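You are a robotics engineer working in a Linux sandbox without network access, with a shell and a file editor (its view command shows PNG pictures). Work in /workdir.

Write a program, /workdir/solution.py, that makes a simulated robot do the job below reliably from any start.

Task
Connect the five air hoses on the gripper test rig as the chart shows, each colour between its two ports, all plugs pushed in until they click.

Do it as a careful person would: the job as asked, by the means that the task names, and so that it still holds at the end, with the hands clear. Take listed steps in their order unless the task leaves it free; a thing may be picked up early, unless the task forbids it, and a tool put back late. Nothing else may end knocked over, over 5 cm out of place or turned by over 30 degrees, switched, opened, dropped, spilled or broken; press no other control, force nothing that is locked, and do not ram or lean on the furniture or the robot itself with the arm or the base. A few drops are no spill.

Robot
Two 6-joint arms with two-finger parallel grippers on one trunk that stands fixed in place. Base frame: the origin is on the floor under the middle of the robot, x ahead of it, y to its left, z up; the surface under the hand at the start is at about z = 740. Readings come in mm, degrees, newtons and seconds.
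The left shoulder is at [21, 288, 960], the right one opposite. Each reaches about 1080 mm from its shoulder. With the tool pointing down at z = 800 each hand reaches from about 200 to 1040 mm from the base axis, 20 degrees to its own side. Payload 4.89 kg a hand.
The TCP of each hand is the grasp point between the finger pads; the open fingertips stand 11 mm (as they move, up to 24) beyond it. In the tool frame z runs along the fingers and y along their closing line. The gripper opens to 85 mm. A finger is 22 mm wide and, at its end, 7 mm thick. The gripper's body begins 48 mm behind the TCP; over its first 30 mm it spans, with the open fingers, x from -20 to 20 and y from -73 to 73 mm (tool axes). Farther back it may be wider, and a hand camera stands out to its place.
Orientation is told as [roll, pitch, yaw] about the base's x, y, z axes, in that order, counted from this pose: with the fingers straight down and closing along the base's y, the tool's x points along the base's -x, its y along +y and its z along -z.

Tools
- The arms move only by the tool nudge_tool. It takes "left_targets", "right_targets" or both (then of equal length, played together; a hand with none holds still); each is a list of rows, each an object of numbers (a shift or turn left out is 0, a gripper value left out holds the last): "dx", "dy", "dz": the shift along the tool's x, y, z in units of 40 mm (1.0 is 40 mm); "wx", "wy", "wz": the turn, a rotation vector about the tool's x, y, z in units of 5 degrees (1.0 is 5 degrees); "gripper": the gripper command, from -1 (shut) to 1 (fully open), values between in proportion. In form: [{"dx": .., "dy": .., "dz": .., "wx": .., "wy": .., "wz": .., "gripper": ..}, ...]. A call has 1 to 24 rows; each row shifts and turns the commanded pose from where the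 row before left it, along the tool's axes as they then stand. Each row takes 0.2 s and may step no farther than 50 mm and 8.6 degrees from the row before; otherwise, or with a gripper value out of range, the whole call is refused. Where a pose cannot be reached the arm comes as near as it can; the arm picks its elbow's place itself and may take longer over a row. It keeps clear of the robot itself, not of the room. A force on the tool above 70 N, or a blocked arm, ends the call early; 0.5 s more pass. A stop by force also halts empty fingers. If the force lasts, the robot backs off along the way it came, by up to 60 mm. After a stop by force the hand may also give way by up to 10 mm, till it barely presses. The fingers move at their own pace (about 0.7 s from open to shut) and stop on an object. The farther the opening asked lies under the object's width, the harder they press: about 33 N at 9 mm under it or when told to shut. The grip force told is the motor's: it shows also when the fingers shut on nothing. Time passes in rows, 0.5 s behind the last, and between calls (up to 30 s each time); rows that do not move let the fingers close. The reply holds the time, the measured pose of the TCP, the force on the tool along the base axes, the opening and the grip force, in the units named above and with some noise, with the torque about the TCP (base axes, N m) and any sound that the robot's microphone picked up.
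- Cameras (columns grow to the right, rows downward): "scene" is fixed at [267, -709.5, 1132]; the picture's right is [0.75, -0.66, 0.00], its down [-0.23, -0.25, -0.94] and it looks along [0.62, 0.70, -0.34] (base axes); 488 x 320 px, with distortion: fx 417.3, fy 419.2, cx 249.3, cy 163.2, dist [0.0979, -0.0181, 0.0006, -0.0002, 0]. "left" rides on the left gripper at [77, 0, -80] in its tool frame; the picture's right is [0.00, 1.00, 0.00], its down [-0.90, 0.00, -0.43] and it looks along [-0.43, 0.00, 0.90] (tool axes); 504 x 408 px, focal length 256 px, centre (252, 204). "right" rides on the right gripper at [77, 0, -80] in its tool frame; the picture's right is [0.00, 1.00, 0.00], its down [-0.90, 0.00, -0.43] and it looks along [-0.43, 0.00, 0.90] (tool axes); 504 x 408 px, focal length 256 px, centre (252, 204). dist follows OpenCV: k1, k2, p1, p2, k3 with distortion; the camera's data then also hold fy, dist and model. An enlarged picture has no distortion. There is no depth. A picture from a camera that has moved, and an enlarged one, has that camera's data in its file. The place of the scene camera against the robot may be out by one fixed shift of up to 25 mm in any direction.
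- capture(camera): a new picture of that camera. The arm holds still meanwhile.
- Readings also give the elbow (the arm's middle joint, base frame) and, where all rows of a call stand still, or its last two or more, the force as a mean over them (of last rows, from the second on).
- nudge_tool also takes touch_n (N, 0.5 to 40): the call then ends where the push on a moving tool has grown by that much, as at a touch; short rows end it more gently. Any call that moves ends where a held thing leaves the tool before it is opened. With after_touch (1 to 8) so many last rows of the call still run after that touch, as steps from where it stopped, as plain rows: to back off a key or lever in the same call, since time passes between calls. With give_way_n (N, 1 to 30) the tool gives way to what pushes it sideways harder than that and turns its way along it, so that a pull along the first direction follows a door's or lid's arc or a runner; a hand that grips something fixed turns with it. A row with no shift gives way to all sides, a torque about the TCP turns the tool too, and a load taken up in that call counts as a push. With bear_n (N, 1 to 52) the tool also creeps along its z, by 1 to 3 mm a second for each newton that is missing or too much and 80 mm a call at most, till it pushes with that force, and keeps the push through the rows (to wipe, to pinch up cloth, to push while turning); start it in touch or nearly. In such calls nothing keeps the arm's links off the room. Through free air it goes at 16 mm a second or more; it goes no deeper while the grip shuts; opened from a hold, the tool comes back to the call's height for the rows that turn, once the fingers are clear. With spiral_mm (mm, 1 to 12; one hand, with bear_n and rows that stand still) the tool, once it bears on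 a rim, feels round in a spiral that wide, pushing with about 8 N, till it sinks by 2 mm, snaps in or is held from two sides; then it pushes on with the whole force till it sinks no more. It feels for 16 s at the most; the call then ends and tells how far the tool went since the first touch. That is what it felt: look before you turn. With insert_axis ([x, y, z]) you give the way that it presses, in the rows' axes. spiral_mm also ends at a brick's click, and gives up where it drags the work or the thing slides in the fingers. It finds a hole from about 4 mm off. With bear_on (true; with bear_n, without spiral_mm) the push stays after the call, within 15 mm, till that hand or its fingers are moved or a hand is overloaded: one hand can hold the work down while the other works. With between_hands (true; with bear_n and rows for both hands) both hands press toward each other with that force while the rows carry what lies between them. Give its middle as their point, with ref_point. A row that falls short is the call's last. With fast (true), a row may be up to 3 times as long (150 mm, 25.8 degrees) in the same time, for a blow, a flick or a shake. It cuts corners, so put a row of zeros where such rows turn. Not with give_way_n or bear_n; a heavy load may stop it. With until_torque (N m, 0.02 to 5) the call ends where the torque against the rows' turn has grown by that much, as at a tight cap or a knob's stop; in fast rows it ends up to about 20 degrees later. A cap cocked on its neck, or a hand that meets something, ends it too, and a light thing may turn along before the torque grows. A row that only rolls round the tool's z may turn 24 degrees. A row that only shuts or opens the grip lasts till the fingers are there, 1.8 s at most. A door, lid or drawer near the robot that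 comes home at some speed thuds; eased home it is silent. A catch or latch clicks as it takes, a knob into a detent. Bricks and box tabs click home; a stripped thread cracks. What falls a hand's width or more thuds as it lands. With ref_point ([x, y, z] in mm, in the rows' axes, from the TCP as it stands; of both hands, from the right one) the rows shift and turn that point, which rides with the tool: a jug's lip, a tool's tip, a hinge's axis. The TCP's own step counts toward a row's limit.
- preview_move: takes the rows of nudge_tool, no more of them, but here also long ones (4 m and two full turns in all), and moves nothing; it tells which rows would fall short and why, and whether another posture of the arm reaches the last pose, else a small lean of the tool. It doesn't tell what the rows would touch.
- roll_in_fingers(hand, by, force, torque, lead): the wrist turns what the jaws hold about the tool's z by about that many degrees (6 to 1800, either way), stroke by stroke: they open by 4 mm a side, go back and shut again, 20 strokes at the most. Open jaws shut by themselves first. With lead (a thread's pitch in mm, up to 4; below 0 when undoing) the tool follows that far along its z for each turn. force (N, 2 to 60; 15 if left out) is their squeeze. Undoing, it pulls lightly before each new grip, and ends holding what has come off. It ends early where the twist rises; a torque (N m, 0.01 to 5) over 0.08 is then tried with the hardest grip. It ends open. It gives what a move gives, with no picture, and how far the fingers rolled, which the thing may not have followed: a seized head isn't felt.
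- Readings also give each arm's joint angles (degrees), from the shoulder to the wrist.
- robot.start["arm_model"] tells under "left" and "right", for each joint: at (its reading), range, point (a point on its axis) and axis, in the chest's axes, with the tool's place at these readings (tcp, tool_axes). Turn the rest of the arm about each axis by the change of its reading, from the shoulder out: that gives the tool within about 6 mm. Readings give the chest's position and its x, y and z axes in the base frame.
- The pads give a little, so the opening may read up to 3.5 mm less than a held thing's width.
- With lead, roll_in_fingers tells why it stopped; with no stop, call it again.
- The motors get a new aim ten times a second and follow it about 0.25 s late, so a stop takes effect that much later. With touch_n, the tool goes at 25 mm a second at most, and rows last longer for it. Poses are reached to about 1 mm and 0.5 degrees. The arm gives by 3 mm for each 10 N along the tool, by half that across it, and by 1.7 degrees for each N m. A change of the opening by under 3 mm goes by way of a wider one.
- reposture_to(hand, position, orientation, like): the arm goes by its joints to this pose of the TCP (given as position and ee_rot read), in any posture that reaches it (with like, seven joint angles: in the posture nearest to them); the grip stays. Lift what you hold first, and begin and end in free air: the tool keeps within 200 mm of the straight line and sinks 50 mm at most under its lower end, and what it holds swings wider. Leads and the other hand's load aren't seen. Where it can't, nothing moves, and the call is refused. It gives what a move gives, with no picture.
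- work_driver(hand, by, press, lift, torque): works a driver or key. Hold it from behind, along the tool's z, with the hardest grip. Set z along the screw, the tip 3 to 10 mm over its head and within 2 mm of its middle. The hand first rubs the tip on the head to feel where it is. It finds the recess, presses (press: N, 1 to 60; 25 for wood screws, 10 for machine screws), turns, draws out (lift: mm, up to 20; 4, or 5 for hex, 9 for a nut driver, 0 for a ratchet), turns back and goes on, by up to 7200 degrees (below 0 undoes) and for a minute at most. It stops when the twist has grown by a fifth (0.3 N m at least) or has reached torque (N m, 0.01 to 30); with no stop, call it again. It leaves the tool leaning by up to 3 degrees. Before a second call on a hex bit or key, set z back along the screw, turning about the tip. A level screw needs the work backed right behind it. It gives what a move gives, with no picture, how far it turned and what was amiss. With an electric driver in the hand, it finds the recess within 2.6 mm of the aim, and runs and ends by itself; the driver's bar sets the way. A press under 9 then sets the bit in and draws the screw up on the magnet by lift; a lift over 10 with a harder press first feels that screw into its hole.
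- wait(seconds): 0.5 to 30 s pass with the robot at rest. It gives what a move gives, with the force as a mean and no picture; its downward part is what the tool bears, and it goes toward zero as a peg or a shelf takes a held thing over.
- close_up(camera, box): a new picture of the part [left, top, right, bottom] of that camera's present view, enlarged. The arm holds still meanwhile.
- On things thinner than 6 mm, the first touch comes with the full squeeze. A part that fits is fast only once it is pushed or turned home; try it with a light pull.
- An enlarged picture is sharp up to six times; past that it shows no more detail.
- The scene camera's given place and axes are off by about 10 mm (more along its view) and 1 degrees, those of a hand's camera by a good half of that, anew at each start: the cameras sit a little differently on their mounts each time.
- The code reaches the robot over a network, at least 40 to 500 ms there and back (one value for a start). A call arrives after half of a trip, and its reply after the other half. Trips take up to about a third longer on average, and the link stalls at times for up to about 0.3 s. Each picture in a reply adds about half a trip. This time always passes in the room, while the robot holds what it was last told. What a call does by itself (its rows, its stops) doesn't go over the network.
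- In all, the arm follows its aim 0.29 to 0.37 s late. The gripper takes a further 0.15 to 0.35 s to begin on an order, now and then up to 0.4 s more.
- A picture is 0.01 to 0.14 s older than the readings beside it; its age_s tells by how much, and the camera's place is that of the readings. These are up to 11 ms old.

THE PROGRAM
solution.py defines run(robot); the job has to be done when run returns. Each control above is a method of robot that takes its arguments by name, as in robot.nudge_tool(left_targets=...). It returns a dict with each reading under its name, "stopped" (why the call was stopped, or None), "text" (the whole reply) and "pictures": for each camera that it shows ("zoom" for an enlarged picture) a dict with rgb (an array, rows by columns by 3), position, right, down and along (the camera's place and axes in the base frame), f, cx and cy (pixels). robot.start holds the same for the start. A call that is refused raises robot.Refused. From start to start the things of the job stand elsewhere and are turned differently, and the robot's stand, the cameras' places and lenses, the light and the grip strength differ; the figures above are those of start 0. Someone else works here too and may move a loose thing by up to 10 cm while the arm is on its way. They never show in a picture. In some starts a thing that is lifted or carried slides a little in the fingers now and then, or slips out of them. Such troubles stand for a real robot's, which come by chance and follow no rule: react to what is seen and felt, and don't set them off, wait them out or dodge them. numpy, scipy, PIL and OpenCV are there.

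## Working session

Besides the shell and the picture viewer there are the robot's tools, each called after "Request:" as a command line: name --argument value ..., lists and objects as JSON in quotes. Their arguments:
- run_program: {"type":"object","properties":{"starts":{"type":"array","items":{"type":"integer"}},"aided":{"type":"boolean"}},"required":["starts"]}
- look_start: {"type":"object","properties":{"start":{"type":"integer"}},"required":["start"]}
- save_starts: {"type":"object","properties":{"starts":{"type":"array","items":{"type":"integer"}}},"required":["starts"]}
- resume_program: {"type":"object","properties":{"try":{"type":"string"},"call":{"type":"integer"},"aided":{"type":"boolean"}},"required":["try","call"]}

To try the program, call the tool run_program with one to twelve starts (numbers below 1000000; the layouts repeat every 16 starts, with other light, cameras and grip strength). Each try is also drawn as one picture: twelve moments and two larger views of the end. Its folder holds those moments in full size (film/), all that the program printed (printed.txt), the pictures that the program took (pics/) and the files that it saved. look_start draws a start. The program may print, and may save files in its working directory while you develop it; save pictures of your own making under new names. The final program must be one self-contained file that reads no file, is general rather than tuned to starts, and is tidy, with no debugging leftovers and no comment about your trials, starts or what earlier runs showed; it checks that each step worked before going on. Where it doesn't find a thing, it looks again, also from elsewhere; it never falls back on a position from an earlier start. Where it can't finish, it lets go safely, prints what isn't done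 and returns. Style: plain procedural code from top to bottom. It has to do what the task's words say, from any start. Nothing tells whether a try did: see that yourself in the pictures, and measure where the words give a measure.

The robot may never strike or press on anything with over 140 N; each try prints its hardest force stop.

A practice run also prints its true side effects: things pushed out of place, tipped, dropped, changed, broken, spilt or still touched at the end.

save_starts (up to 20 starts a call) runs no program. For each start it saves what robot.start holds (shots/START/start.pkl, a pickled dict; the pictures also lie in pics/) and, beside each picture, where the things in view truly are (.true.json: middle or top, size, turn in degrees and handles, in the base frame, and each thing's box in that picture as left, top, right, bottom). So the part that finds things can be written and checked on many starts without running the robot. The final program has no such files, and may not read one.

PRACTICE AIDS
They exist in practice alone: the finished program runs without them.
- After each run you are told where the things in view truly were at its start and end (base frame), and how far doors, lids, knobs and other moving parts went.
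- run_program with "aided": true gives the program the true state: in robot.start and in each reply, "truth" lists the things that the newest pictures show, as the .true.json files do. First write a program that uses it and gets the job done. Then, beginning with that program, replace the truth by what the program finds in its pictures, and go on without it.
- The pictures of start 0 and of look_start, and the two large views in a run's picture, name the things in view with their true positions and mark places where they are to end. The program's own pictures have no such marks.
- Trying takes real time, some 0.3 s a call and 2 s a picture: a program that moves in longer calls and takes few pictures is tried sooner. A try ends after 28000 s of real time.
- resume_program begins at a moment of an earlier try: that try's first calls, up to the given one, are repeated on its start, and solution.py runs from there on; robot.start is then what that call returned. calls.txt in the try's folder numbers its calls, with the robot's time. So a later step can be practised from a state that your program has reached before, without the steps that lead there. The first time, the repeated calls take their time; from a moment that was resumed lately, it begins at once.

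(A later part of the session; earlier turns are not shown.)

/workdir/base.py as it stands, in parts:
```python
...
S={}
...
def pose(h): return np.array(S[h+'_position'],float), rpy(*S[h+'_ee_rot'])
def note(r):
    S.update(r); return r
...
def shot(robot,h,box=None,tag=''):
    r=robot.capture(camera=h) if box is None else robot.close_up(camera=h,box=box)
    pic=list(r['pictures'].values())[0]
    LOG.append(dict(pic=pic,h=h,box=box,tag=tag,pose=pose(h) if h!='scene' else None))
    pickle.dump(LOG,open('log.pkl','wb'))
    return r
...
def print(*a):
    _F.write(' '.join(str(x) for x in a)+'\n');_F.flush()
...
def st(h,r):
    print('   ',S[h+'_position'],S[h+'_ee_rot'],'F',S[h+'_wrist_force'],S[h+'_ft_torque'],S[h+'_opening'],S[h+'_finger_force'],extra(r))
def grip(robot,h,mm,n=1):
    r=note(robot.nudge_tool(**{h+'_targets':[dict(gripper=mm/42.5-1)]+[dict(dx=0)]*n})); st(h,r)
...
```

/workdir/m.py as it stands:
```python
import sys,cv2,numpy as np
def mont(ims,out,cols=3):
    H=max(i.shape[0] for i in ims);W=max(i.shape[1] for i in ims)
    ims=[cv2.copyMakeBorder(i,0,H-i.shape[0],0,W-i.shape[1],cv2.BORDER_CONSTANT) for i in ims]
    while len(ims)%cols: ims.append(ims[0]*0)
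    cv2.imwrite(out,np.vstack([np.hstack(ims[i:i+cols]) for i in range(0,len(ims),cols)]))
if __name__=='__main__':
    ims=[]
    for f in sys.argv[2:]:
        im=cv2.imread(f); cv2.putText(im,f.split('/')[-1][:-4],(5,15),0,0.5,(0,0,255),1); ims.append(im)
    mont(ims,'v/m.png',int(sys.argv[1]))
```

View /workdir/v/m.png

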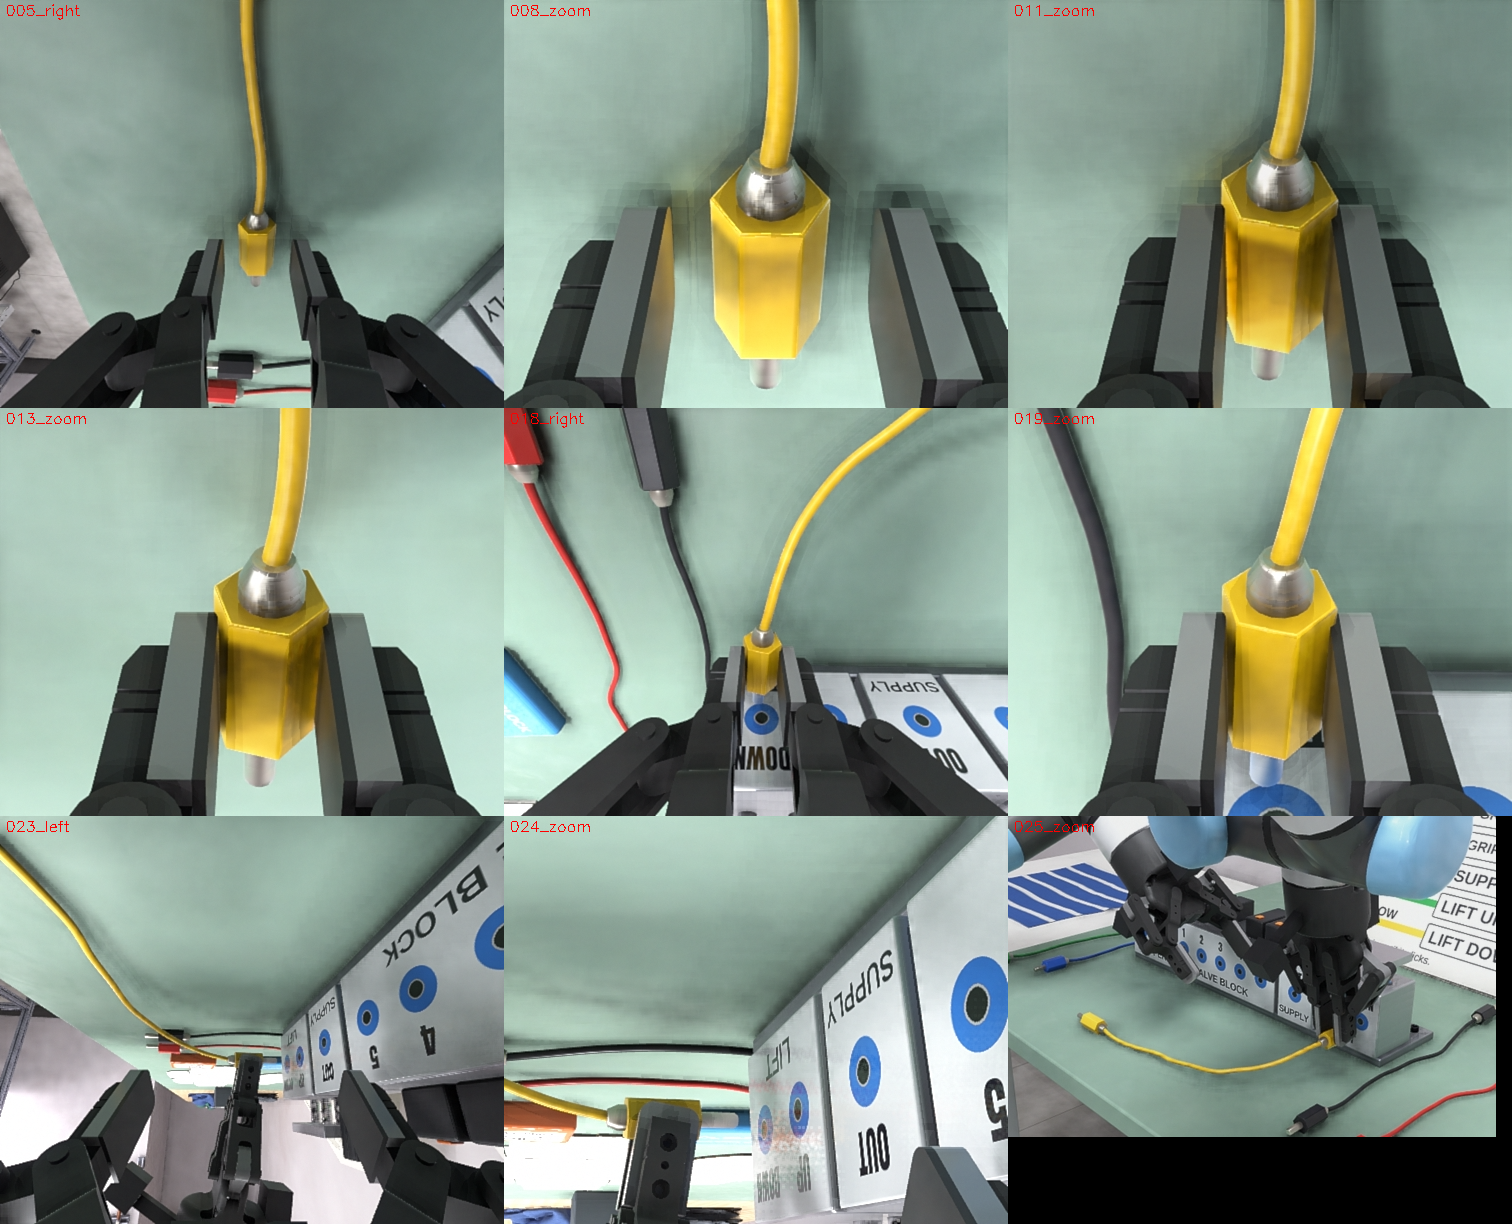

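```bash
cd /workdir; cat >> base.py <<'E'
def rel(robot,h,d,n=1,still=0,**kw):
    p,R=pose(h); d=R.T@np.array(d,float)/40/n
    r=note(robot.nudge_tool(**{h+'_targets':[dict(dx=d[0],dy=d[1],dz=d[2])]*n+[dict(dx=0)]*still},**kw)); st(h,r); return r
def tru(r,c):
    print([ (t['centre'],t['yaw'],t['tilt']) for t in r['truth'] if c in t['name'] and 'plug' in t['name']])
E
cat base.py > solution.py; cat >> solution.py <<'E'
def run(robot):
    note(robot.start)
    h='right'
    rel(robot,h,[4,1,2.5])
    for i in range(20):
        r=rel(robot,h,[1.5,0,0],still=2)
        if i%5==3: tru(shot(robot,'left',[189,200,315,302]),'yellow')
        if S[h+'_wrist_force'][0]<-35: break
    tru(shot(robot,'left',[189,200,315,302]),'yellow')
    shot(robot,h,[168,190,336,326])
    for i in range(8):
        r=rel(robot,h,[-1.5,0,0],still=2)
        if S[h+'_wrist_force'][0]>8: break
    r=rel(robot,h,[S[h+'_wrist_force'][0]*.15,0,0],still=2)
    grip(robot,h,25)
    shot(robot,h,[168,190,336,326])
    rel(robot,h,[-8,0,45],n=3)
    tru(shot(robot,'left'),'yellow')
    shot(robot,h)
E
```

```text
(no output)
```

Request:
resume_program --try "005_start0" --call 21 --aided true

```text
start 0: the program ran to its end; ended at 71 s after 41 calls; force stops 0; side effects: none; picture: runs/006_start0/film.png
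truly, at the start (base frame, mm): blue air hose middle [887.0, 130.0, 743.0]; blue hose plug middle [729.0, 128.0, 748.0], turned 133.0 degrees; blue hose plug middle [1045.0, 133.0, 748.0], turned 109.0 degrees; red air hose middle [857.0, -404.0, 743.0]; red hose plug middle [699.0, -393.0, 748.0], turned 107.0 degrees; red hose plug middle [1016.0, -414.0, 748.0], turned 111.0 degrees; black air hose middle [866.0, -335.0, 743.0]; black hose plug middle [708.0, -340.0, 748.0], turned 117.0 degrees; black hose plug middle [1025.0, -330.0, 748.0], turned 109.0 degrees; green air hose middle [839.0, 191.0, 743.0]; green hose plug middle [680.0, 192.0, 748.0], turned 115.0 degrees; green hose plug middle [997.0, 190.0, 748.0], turned 107.0 degrees; yellow air hose middle [692.0, -51.0, 743.0]; yellow hose plug middle [673.0, 106.0, 748.0], turned 21.0 degrees; yellow hose plug middle [711.0, -209.0, 748.0], turned 48.0 degrees; vial case middle [732.0, -485.0, 749.0], turned -4.0 degrees
truly, at the end (base frame, mm): blue air hose middle [887.0, 130.0, 743.0]; blue hose plug middle [729.0, 128.0, 748.0], turned 133.0 degrees; red air hose middle [857.0, -404.0, 743.0]; red hose plug middle [699.0, -393.0, 748.0], turned 107.0 degrees; red hose plug middle [1016.0, -414.0, 748.0], turned 111.0 degrees; black air hose middle [866.0, -335.0, 743.0]; black hose plug middle [708.0, -340.0, 748.0], turned 117.0 degrees; black hose plug middle [1025.0, -330.0, 748.0], turned 109.0 degrees; green air hose middle [839.0, 191.0, 743.0]; green hose plug middle [680.0, 192.0, 748.0], turned 115.0 degrees; yellow air hose middle [721.0, -206.0, 757.0]; yellow hose plug middle [674.0, -60.0, 748.0], turned 16.0 degrees; yellow hose plug middle [827.0, -294.0, 785.0], turned -95.0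 degrees; cool block middle [872.0, -490.0, 748.0], turned 4.0 degrees; vial case middle [732.0, -485.0, 749.0], turned -4.0 degrees; white mailer left inner wall middle [772.0, -602.0, 741.0], turned to 0.0 degrees (shut 90.0, open 0.0)
truly, parts that move: white mailer left inner wall turns from 90 (shut) to 0 (open) degrees: 0 at the start, 0 to 0 on the way, 0 at the end
```

```bash
cd /workdir; d=$(ls -d runs/* | tail -1); cat $d/out.txt; python3 m.py 3 $(ls $d/pics/*.png | grep -v 000_ | tail -9)
```

```text
    [798.6, -293.2, 806.6] [-0.3, -9.7, 0.2] F [0.5, 1.0, 0.3] [0.02, 0.04, -0.02] 16.7 32.5 []
    [799.5, -293.1, 806.6] [-0.3, -9.7, 0.2] F [-0.8, 0.3, -0.5] [0.01, 0.0, -0.04] 16.7 32.8 []
    [801.1, -293.2, 806.3] [-0.3, -9.7, 0.2] F [-0.6, -0.6, 0.0] [-0.02, 0.03, 0.02] 16.7 32.5 []
    [802.5, -293.2, 806.5] [-0.3, -9.7, 0.2] F [0.2, 0.4, -0.5] [0.0, 0.03, 0.01] 16.7 32.7 []
    [804.6, -292.5, 806.5] [-0.3, -9.7, 0.2] F [0.1, 0.5, -0.1] [-0.01, 0.01, 0.01] 16.7 33.4 []
[([674.0, -53.0, 748.0], 9.0, 90), ([812.0, -293.0, 784.0], -90.0, 90)]
    [806.9, -292.6, 807.0] [-0.3, -9.8, 0.2] F [-0.1, 1.0, 0.9] [0.03, 0.02, 0.01] 16.7 32.8 []
    [807.3, -292.8, 807.3] [-0.2, -9.7, 0.3] F [-2.1, 2.6, -0.3] [0.05, 0.03, 0.09] 16.7 32.7 []
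    [808.7, -292.8, 807.2] [-0.2, -9.7, 0.3] F [-2.9, 1.8, 1.0] [0.07, -0.01, 0.06] 16.7 32.8 []
    [810.0, -292.8, 807.1] [-0.2, -9.7, 0.3] F [-4.1, 1.0, 3.6] [0.07, 0.03, 0.06] 16.7 33.0 []
    [811.9, -292.9, 807.0] [-0.3, -9.6, 0.2] F [-2.8, 0.1, 0.8] [-0.01, 0.01, 0.04] 16.7 32.7 []
[([674.0, -56.0, 748.0], 12.0, 90), ([819.0, -293.0, 785.0], -91.0, 90)]
    [813.3, -292.8, 807.1] [-0.3, -9.7, 0.3] F [-3.0, 1.7, 3.0] [0.08, -0.02, 0.05] 16.7 32.4 []
    [814.0, -292.9, 807.0] [-0.3, -9.6, 0.3] F [-5.5, 2.2, 2.6] [0.02, 0.05, 0.07] 16.3 32.4 []
    [815.1, -292.6, 806.9] [-0.3, -9.5, 0.3] F [-7.2, 1.4, 4.0] [0.02, 0.06, 0.08] 16.3 32.8 []
    [815.5, -292.6, 807.0] [-0.4, -9.3, 0.2] F [-9.1, 0.0, 2.7] [0.0, 0.1, 0.01] 16.3 33.5 []
    [816.2, -292.7, 807.1] [-0.4, -9.2, 0.2] F [-12.0, -0.7, 2.9] [0.01, 0.18, 0.01] 16.3 32.9 []
[([674.0, -57.0, 748.0], 13.0, 90), ([823.0, -293.0, 785.0], -92.0, 90)]
    [818.5, -292.9, 807.0] [-0.3, -9.4, 0.3] F [-9.6, 0.4, 3.9] [0.02, 0.11, 0.04] 16.3 32.7 []
    [820.4, -293.1, 807.0] [-0.3, -9.2, 0.3] F [-9.2, 1.4, 2.1] [0.01, 0.13, 0.09] 16.3 33.0 ['heard: snap']
    [820.5, -293.0, 807.1] [-0.4, -9.0, 0.3] F [-13.6, -0.2, 2.6] [0.01, 0.28, 0.02] 16.3 32.7 []
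    [820.7, -293.1, 807.2] [-0.4, -8.8, 0.3] F [-18.7, -1.1, 3.4] [0.01, 0.29, 0.01] 16.3 33.2 []
    [820.8, -293.1, 807.2] [-0.5, -8.6, 0.3] F [-22.7, -0.9, 4.6] [-0.05, 0.38, 0.03] 16.3 32.8 []
[([674.0, -59.0, 748.0], 14.0, 90), ([827.0, -294.0, 785.0], -90.0, 90)]
    [821.1, -293.3, 807.1] [-0.4, -8.4, 0.4] F [-24.3, -0.2, 5.2] [-0.04, 0.43, 0.04] 16.3 32.8 []
[([674.0, -59.0, 748.0], 14.0, 90), ([827.0, -294.0, 785.0], -91.0, 90)]
    [821.1, -293.3, 807.1] [-0.4, -8.5, 0.3] F [-23.1, -1.4, 3.5] [-0.09, 0.42, 0.08] 16.3 32.8 []
    [821.0, -293.3, 807.0] [-0.4, -8.7, 0.3] F [-19.4, -1.1, 3.9] [-0.04, 0.4, 0.1] 16.3 33.1 []
    [820.9, -293.3, 806.9] [-0.5, -9.0, 0.3] F [-11.7, -2.4, 1.8] [-0.09, 0.29, 0.08] 16.3 32.3 []
    [820.7, -293.3, 806.8] [-0.5, -9.2, 0.3] F [-7.0, -1.2, 1.1] [-0.03, 0.19, 0.03] 16.3 33.2 []
    [820.6, -293.3, 806.7] [-0.4, -9.5, 0.2] F [-2.7, -1.1, 1.4] [-0.02, 0.1, 0.06] 16.3 32.9 []
    [820.3, -293.4, 806.7] [-0.4, -9.7, 0.2] F [1.4, -2.7, -0.9] [-0.03, 0.03, -0.02] 16.3 32.6 []
    [820.1, -293.4, 806.6] [-0.4, -10.0, 0.2] F [6.5, -0.6, -1.6] [-0.02, -0.05, -0.02] 16.3 32.5 []
    [820.0, -293.5, 806.6] [-0.3, -10.0, 0.2] F [9.4, -0.2, -3.0] [-0.02, -0.09, 0.05] 16.3 33.4 []
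    [819.9, -293.4, 806.6] [-0.4, -10.0, 0.2] F [6.1, -1.5, -1.3] [-0.02, -0.1, -0.03] 16.3 32.8 []
    [819.9, -293.4, 806.6] [-0.4, -10.0, 0.2] F [0.1, 0.9, -0.2] [0.0, 0.02, 0.01] 24.8 0.0 []
    [809.8, -293.0, 850.9] [-0.4, -10.1, 0.2] F [-0.3, 0.4, -0.6] [-0.03, 0.0, -0.03] 24.8 0.2 []
[([674.0, -60.0, 748.0], 16.0, 90), ([827.0, -294.0, 785.0], -95.0, 91)]
```

View /workdir/v/m.png

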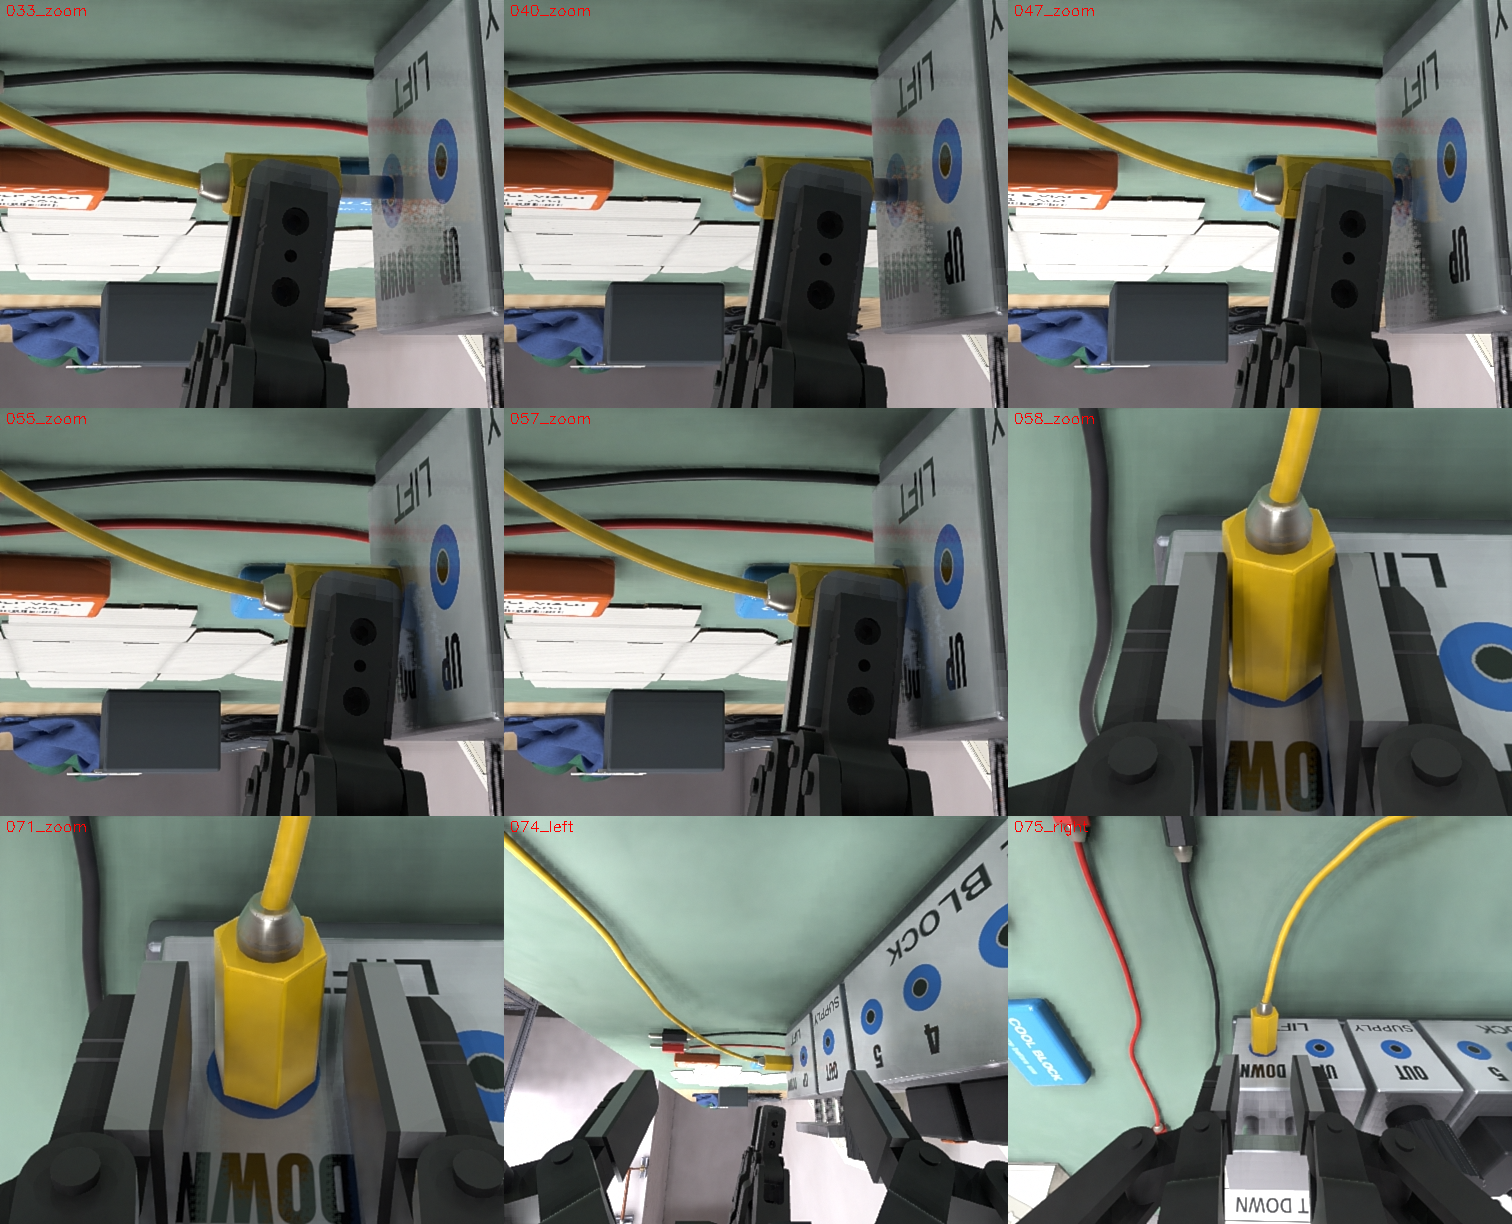

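```bash
cd /workdir; cat base.py > solution.py; cat >> solution.py <<'E'
def run(robot):
    note(robot.start)
    h='right'
    for dy,dz in [(0,1.5),(0,2.5),(0,3.5),(0,-1.5),(0,-2.5),(1.5,0),(2.5,0),(0,6)]:
        T=np.array([802,-293.4+dy,806.7+dz])
        print('offset',dy,dz)
        for i in range(5):
            e=T-pose(h)[0]
            if np.linalg.norm(e[1:])<0.3 and abs(e[0])<1: break
            rel(robot,h,e)
        print(' push')
        r=rel(robot,h,[10,0,0],n=8,touch_n=6)
        rel(robot,h,[-10,0,0],n=2)
    print(robot.preview_move(right_targets=[dict(dx=-10)]))
    print(robot.preview_move(right_targets=[dict(dz=-2),dict(wz=40)]))
    print(robot.preview_move(right_targets=[dict(dz=-2)]))
    print({k:v for k,v in r.items() if k not in('truth','text')})
E
```

```text
(no output)
```

Request:
resume_program --try "005_start0" --call 16

```text
start 0: the program ran to its end; ended at 75 s after 50 calls; force stops 0; side effects: yellow hose b is still touched; picture: runs/007_start0/film.png
truly, at the start (base frame, mm): blue air hose middle [887.0, 130.0, 743.0]; blue hose plug middle [729.0, 128.0, 748.0], turned 133.0 degrees; blue hose plug middle [1045.0, 133.0, 748.0], turned 109.0 degrees; red air hose middle [857.0, -404.0, 743.0]; red hose plug middle [699.0, -393.0, 748.0], turned 107.0 degrees; red hose plug middle [1016.0, -414.0, 748.0], turned 111.0 degrees; black air hose middle [866.0, -335.0, 743.0]; black hose plug middle [708.0, -340.0, 748.0], turned 117.0 degrees; black hose plug middle [1025.0, -330.0, 748.0], turned 109.0 degrees; green air hose middle [839.0, 191.0, 743.0]; green hose plug middle [680.0, 192.0, 748.0], turned 115.0 degrees; green hose plug middle [997.0, 190.0, 748.0], turned 107.0 degrees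; yellow air hose middle [692.0, -51.0, 743.0]; yellow hose plug middle [673.0, 106.0, 748.0], turned 21.0 degrees; yellow hose plug middle [711.0, -209.0, 748.0], turned 48.0 degrees; vial case middle [732.0, -485.0, 749.0], turned -4.0 degrees
truly, at the end (base frame, mm): blue air hose middle [887.0, 130.0, 743.0]; blue hose plug middle [729.0, 128.0, 748.0], turned 133.0 degrees; blue hose plug middle [1045.0, 133.0, 748.0], turned 109.0 degrees; red air hose middle [857.0, -404.0, 743.0]; red hose plug middle [699.0, -393.0, 748.0], turned 107.0 degrees; red hose plug middle [1016.0, -414.0, 748.0], turned 111.0 degrees; black air hose middle [866.0, -335.0, 743.0]; black hose plug middle [708.0, -340.0, 748.0], turned 117.0 degrees; black hose plug middle [1025.0, -330.0, 748.0], turned 109.0 degrees; green air hose middle [839.0, 191.0, 743.0]; green hose plug middle [680.0, 192.0, 748.0], turned 115.0 degrees; green hose plug middle [997.0, 190.0, 748.0], turned 107.0 degrees; yellow air hose middle [701.0, -207.0, 760.0]; yellow hose plug middle [665.0, -59.0, 748.0], turned 4.0 degrees; yellow hose plug middle [802.0, -294.0, 790.0], turned -89.0 degrees; vial case middle [732.0, -485.0, 749.0], turned -4.0 degrees
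```

```bash
cd /workdir; d=$(ls -d runs/* | tail -1); sed 's/(right hand): the force.*//' $d/out.txt
```

```text
offset 0 1.5
    [801.7, -292.0, 807.9] [-0.3, -9.7, 0.2] F [0.4, 0.8, -0.5] [-0.02, -0.04, 0.03] 16.9 32.6 []
    [802.3, -294.3, 807.9] [-0.3, -9.7, 0.2] F [-0.8, 0.3, -0.4] [0.03, 0.03, 0.02] 16.9 33.0 []
    [801.8, -293.7, 809.0] [-0.3, -9.7, 0.2] F [0.5, 0.2, 0.6] [0.0, 0.01, -0.05] 16.9 32.4 []
    [802.4, -292.9, 808.8] [-0.3, -9.7, 0.2] F [0.3, 0.1, -0.1] [-0.04, 0.01, 0.0] 16.9 32.8 []
    [802.4, -292.9, 807.8] [-0.3, -9.7, 0.2] F [0.3, -0.2, 0.3] [-0.01, -0.01, -0.01] 16.9 32.8 []
 push
    [812.0, -293.0, 807.5] [-0.2, -9.6, 0.3] F [-2.6, 1.7, 0.0] [0.05, 0.11, 0.03] 16.9 33.2 []
    [802.4, -292.8, 807.6] [-0.3, -9.8, 0.2] F [-0.2, 0.3, 0.6] [-0.02, -0.05, -0.02] 16.9 32.6 []
offset 0 2.5
    [802.5, -294.2, 809.4] [-0.3, -9.7, 0.2] F [-0.2, 0.3, 0.1] [-0.03, 0.0, -0.01] 16.9 32.5 []
    [802.1, -293.5, 809.5] [-0.3, -9.7, 0.2] F [0.0, -0.5, -0.5] [-0.01, 0.04, 0.0] 16.9 32.4 []
    [802.0, -293.6, 809.4] [-0.3, -9.7, 0.2] F [0.3, -0.3, -0.7] [-0.04, -0.01, 0.0] 16.9 33.2 []
 push
    [810.1, -292.9, 808.1] [-0.3, -9.4, 0.2] F [-3.9, -1.1, -2.0] [-0.01, 0.15, -0.01] 16.9 32.8 []
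    [801.3, -292.6, 809.0] [-0.3, -9.8, 0.2] F [-0.1, 0.9, 0.0] [-0.01, 0.0, 0.01] 16.9 32.5 []
offset 0 3.5
    [801.4, -294.0, 809.8] [-0.3, -9.7, 0.2] F [-0.1, 0.1, 0.0] [0.05, 0.02, -0.01] 16.9 32.9 []
    [802.0, -293.3, 809.9] [-0.3, -9.7, 0.2] F [0.0, -0.1, -0.9] [-0.02, -0.01, -0.03] 16.9 32.9 []
    [802.8, -293.9, 810.7] [-0.3, -9.7, 0.2] F [0.2, -0.6, 0.2] [-0.02, 0.0, -0.02] 16.9 33.2 []
    [801.6, -292.7, 810.9] [-0.3, -9.8, 0.2] F [0.2, 1.4, -0.3] [-0.01, -0.03, 0.0] 16.9 33.0 []
    [802.3, -293.4, 809.6] [-0.3, -9.7, 0.2] F [0.1, -0.1, -0.5] [0.0, -0.03, -0.02] 16.9 32.7 []
 push
    [811.2, -292.8, 808.4] [-0.3, -9.4, 0.2] F [-3.4, -0.4, -2.9] [-0.02, 0.14, -0.03] 16.9 33.0 []
    [802.2, -293.8, 809.2] [-0.3, -9.8, 0.2] F [0.3, 0.2, -0.3] [0.03, -0.01, -0.01] 16.9 32.8 []
offset 0 -1.5
    [802.5, -293.5, 805.2] [-0.3, -9.7, 0.2] F [0.1, 0.3, -0.5] [0.02, 0.0, 0.02] 16.9 32.8 []
 push
    [804.4, -293.4, 805.9] [-0.3, -9.4, 0.2] F [-0.4, -1.0, 0.6] [0.01, 0.04, 0.01] 16.9 32.6 ["stopped in row 5 
    [795.0, -292.6, 806.0] [-0.3, -10.1, 0.1] F [0.1, -0.3, -0.2] [0.01, 0.0, -0.01] 16.9 32.5 []
offset 0 -2.5
    [801.2, -293.9, 803.9] [-0.3, -10.1, 0.1] F [0.3, -0.5, 0.8] [-0.01, 0.04, -0.01] 16.9 33.0 []
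    [802.9, -293.0, 804.2] [-0.3, -10.1, 0.1] F [-0.3, -0.7, 0.4] [0.0, 0.02, 0.0] 16.9 32.8 []
    [801.7, -293.0, 804.8] [-0.3, -10.1, 0.1] F [-0.5, -0.3, -0.2] [0.0, -0.01, 0.0] 16.9 32.7 []
    [801.6, -293.1, 803.8] [-0.3, -10.1, 0.1] F [-0.1, -0.2, 0.4] [-0.01, -0.01, 0.01] 16.9 32.9 []
    [802.5, -293.8, 804.6] [-0.3, -10.1, 0.1] F [0.2, 0.6, -0.1] [-0.02, 0.04, 0.02] 16.9 32.0 []
 push
    [804.1, -294.1, 804.0] [-0.3, -10.0, 0.1] F [0.0, 0.6, 0.0] [-0.06, 0.02, 0.01] 16.9 32.8 ["stopped in row 5 
    [794.4, -294.8, 805.2] [-0.3, -10.1, 0.1] F [-0.6, -0.2, 0.5] [0.0, 0.0, -0.01] 16.9 32.7 []
offset 1.5 0
    [802.2, -291.4, 805.4] [-0.3, -10.1, 0.1] F [0.1, -0.4, -0.3] [0.01, -0.03, -0.01] 16.9 32.6 []
    [802.2, -292.8, 807.3] [-0.3, -10.1, 0.1] F [0.5, -0.3, 0.7] [0.0, 0.02, 0.04] 16.9 32.2 []
    [802.0, -291.0, 806.2] [-0.3, -10.1, 0.1] F [0.3, 0.1, -0.6] [0.0, 0.02, -0.04] 16.9 32.9 []
    [802.3, -292.8, 807.1] [-0.3, -10.1, 0.1] F [-0.8, 0.1, -0.4] [0.03, 0.01, 0.01] 16.9 32.8 []
    [802.2, -291.1, 806.1] [-0.3, -10.1, 0.1] F [0.7, -0.3, -0.8] [0.01, 0.02, -0.05] 16.9 32.7 []
 push
    [804.3, -291.6, 806.2] [-0.3, -10.0, 0.1] F [-1.7, -0.3, -0.7] [-0.03, 0.03, 0.01] 16.9 32.7 ["stopped in row 6 
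    [795.2, -291.2, 806.5] [-0.3, -10.1, 0.1] F [0.6, -0.4, -0.9] [-0.01, 0.01, 0.01] 16.9 33.2 []
offset 2.5 0
    [801.3, -290.8, 806.4] [-0.3, -10.1, 0.1] F [0.8, 0.8, 0.0] [-0.01, -0.02, 0.01] 16.9 32.4 []
    [801.3, -290.9, 806.5] [-0.3, -10.1, 0.1] F [-0.4, -0.6, 0.3] [0.02, -0.01, 0.01] 16.9 32.5 []
 push
    [804.2, -290.9, 806.2] [-0.3, -10.0, 0.1] F [-0.9, -0.2, -0.9] [0.0, 0.03, 0.01] 16.9 32.0 ["stopped in row 5 
    [794.5, -290.9, 807.8] [-0.3, -9.9, 0.1] F [0.0, 0.5, 0.1] [0.0, -0.01, 0.01] 16.9 32.9 []
offset 0 6
    [802.0, -293.5, 811.7] [-0.3, -9.9, 0.1] F [-0.9, -0.3, 0.3] [-0.03, -0.03, 0.0] 16.9 32.4 []
    [801.8, -293.8, 812.9] [-0.3, -9.9, 0.1] F [1.3, -0.2, 0.0] [-0.01, 0.0, -0.01] 16.1 33.0 []
    [801.8, -293.8, 812.8] [-0.3, -9.9, 0.1] F [-0.3, -0.4, 0.5] [0.02, 0.0, -0.03] 16.1 32.8 []
    [802.7, -292.8, 812.6] [-0.3, -9.9, 0.1] F [0.3, 0.1, -0.4] [-0.01, -0.02, -0.01] 16.1 32.9 []
    [802.7, -292.8, 812.7] [-0.3, -9.9, 0.1] F [-0.1, 0.0, -0.4] [0.03, 0.01, 0.02] 16.1 33.0 []
 push
    [804.3, -293.3, 812.4] [-0.3, -9.9, 0.1] F [-0.8, -0.3, -0.8] [0.01, 0.04, -0.02] 16.1 32.4 ["stopped in row 5 
    [794.8, -293.3, 813.2] [-0.3, -9.9, 0.1] F [0.5, 0.6, -0.7] [-0.02, 0.0, 0.02] 16.1 33.4 []
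{'stopped': None, 'text': 'right hand would fall short: row 1 (row 1: joint 3 at its end (1 is at the shoulder); short by 182.0 mm and 0.0 degrees; no clear posture reaches the last pose from here)', 'right hand would fall short': 'row 1 (row 1: joint 3 at its end (1 is at the shoulder); short by 182.0 mm and 0.0 degrees; no clear posture reaches the last pose from here)', 'pictures': {}}
{'stopped': None, 'text': 'right hand would fall short: row 2 (row 2: joint 6 at its end (1 is at the shoulder); short by 1.0 mm and 24.0 degrees; another posture of the arm reaches the last pose)', 'right hand would fall short': 'row 2 (row 2: joint 6 at its end (1 is at the shoulder); short by 1.0 mm and 24.0 degrees; another posture of the arm reaches the last pose)', 'pictures': {}}
{'stopped': None, 'text': 'every row is in reach', 'every row is in reach': '', 'pictures': {}}
{'stopped': "stopped in row 5 
```

```bash
cd /workdir; cat > cs.py <<'E'
import json,pickle,numpy as np,cv2
np.set_printoptions(suppress=True,precision=2,linewidth=200)
A={}
for s in range(16):
    d=pickle.load(open(f'shots/{s}/start.pkl','rb'))
    for c in ['left','right']:
        pic=d['pictures'][c]; im=pic['rgb'].astype(float)
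        Rc=np.c_[pic['right'],pic['down'],pic['along']]
        def pr(P):
            q=(np.array(P)-pic['position'])@Rc; return (q[...,:2]/q[...,2:]*pic['f']+[pic['cx'],pic['cy']])
        g=pr([[x,y,740] for x in range(640,780,10) for y in range(-400,150,10)]).astype(int)
        g=g[(g[:,0]>0)&(g[:,0]<504)&(g[:,1]<250)]
        T=np.median(im[g[:,1],g[:,0]],0); A.setdefault('T',[]).append(T)
        l=np.log(im+10)-np.log(T+10); F=np.dstack([l[...,0]-l[...,1],l[...,2]-l[...,1],l[...,1]])
        A.setdefault('Tsd',[]).append(np.percentile(abs(F[g[:,1],g[:,0]]),80,axis=0))
        for t in json.load(open(f'shots/{s}/pics/000_{c}.true.json'))['things']:
            if 'plug' in t['name']:
                u,v=pr(t['centre']).astype(int)
                if 20<u<480 and v<245:
                    w=cv2.blur(F,(3,3))[v-8:v+9,u-8:u+9].reshape(-1,3)
                    k=np.argsort(-np.linalg.norm(w,axis=1))[:30]
                    A.setdefault(t['name'],[]).append(np.median(w[k],0))
for k,v in A.items():
    v=np.array(v);print(k,len(v),np.median(v,0),v.min(0),v.max(0))
E
python3 cs.py; python3 -c "
import cv2
from m import mont
mont([cv2.resize(cv2.imread(f'shots/{s}/pics/000_right.png')[130:400],None,fx=.75,fy=.75,interpolation=cv2.INTER_AREA) for s in range(16)],'v/m.png',4)"
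```

```text
T 32 [127.5 145.5 131. ] [ 98. 112.  98.] [155. 185. 177.]
Tsd 32 [0.01 0.01 0.08] [0.01 0.01 0.04] [0.02 0.02 0.18]
blue hose plug 18 [-0.37  0.72 -0.61] [-0.47  0.68 -0.84] [-0.32  0.79 -0.45]
green hose plug 16 [-0.72 -0.5  -0.03] [-0.79 -0.53 -0.36] [-0.66 -0.48  0.08]
yellow hose plug 38 [ 0.34 -1.14  0.2 ] [ 0.24 -1.48  0.09] [ 0.37 -0.87  0.33]
red hose plug 12 [ 1.25  0.01 -1.09] [ 1.19 -0.02 -1.27] [ 1.34  0.05 -0.72]
black hose plug 17 [ 0.1   0.08 -1.12] [ 0.08  0.04 -1.38] [ 0.16  0.12 -1.01]
```

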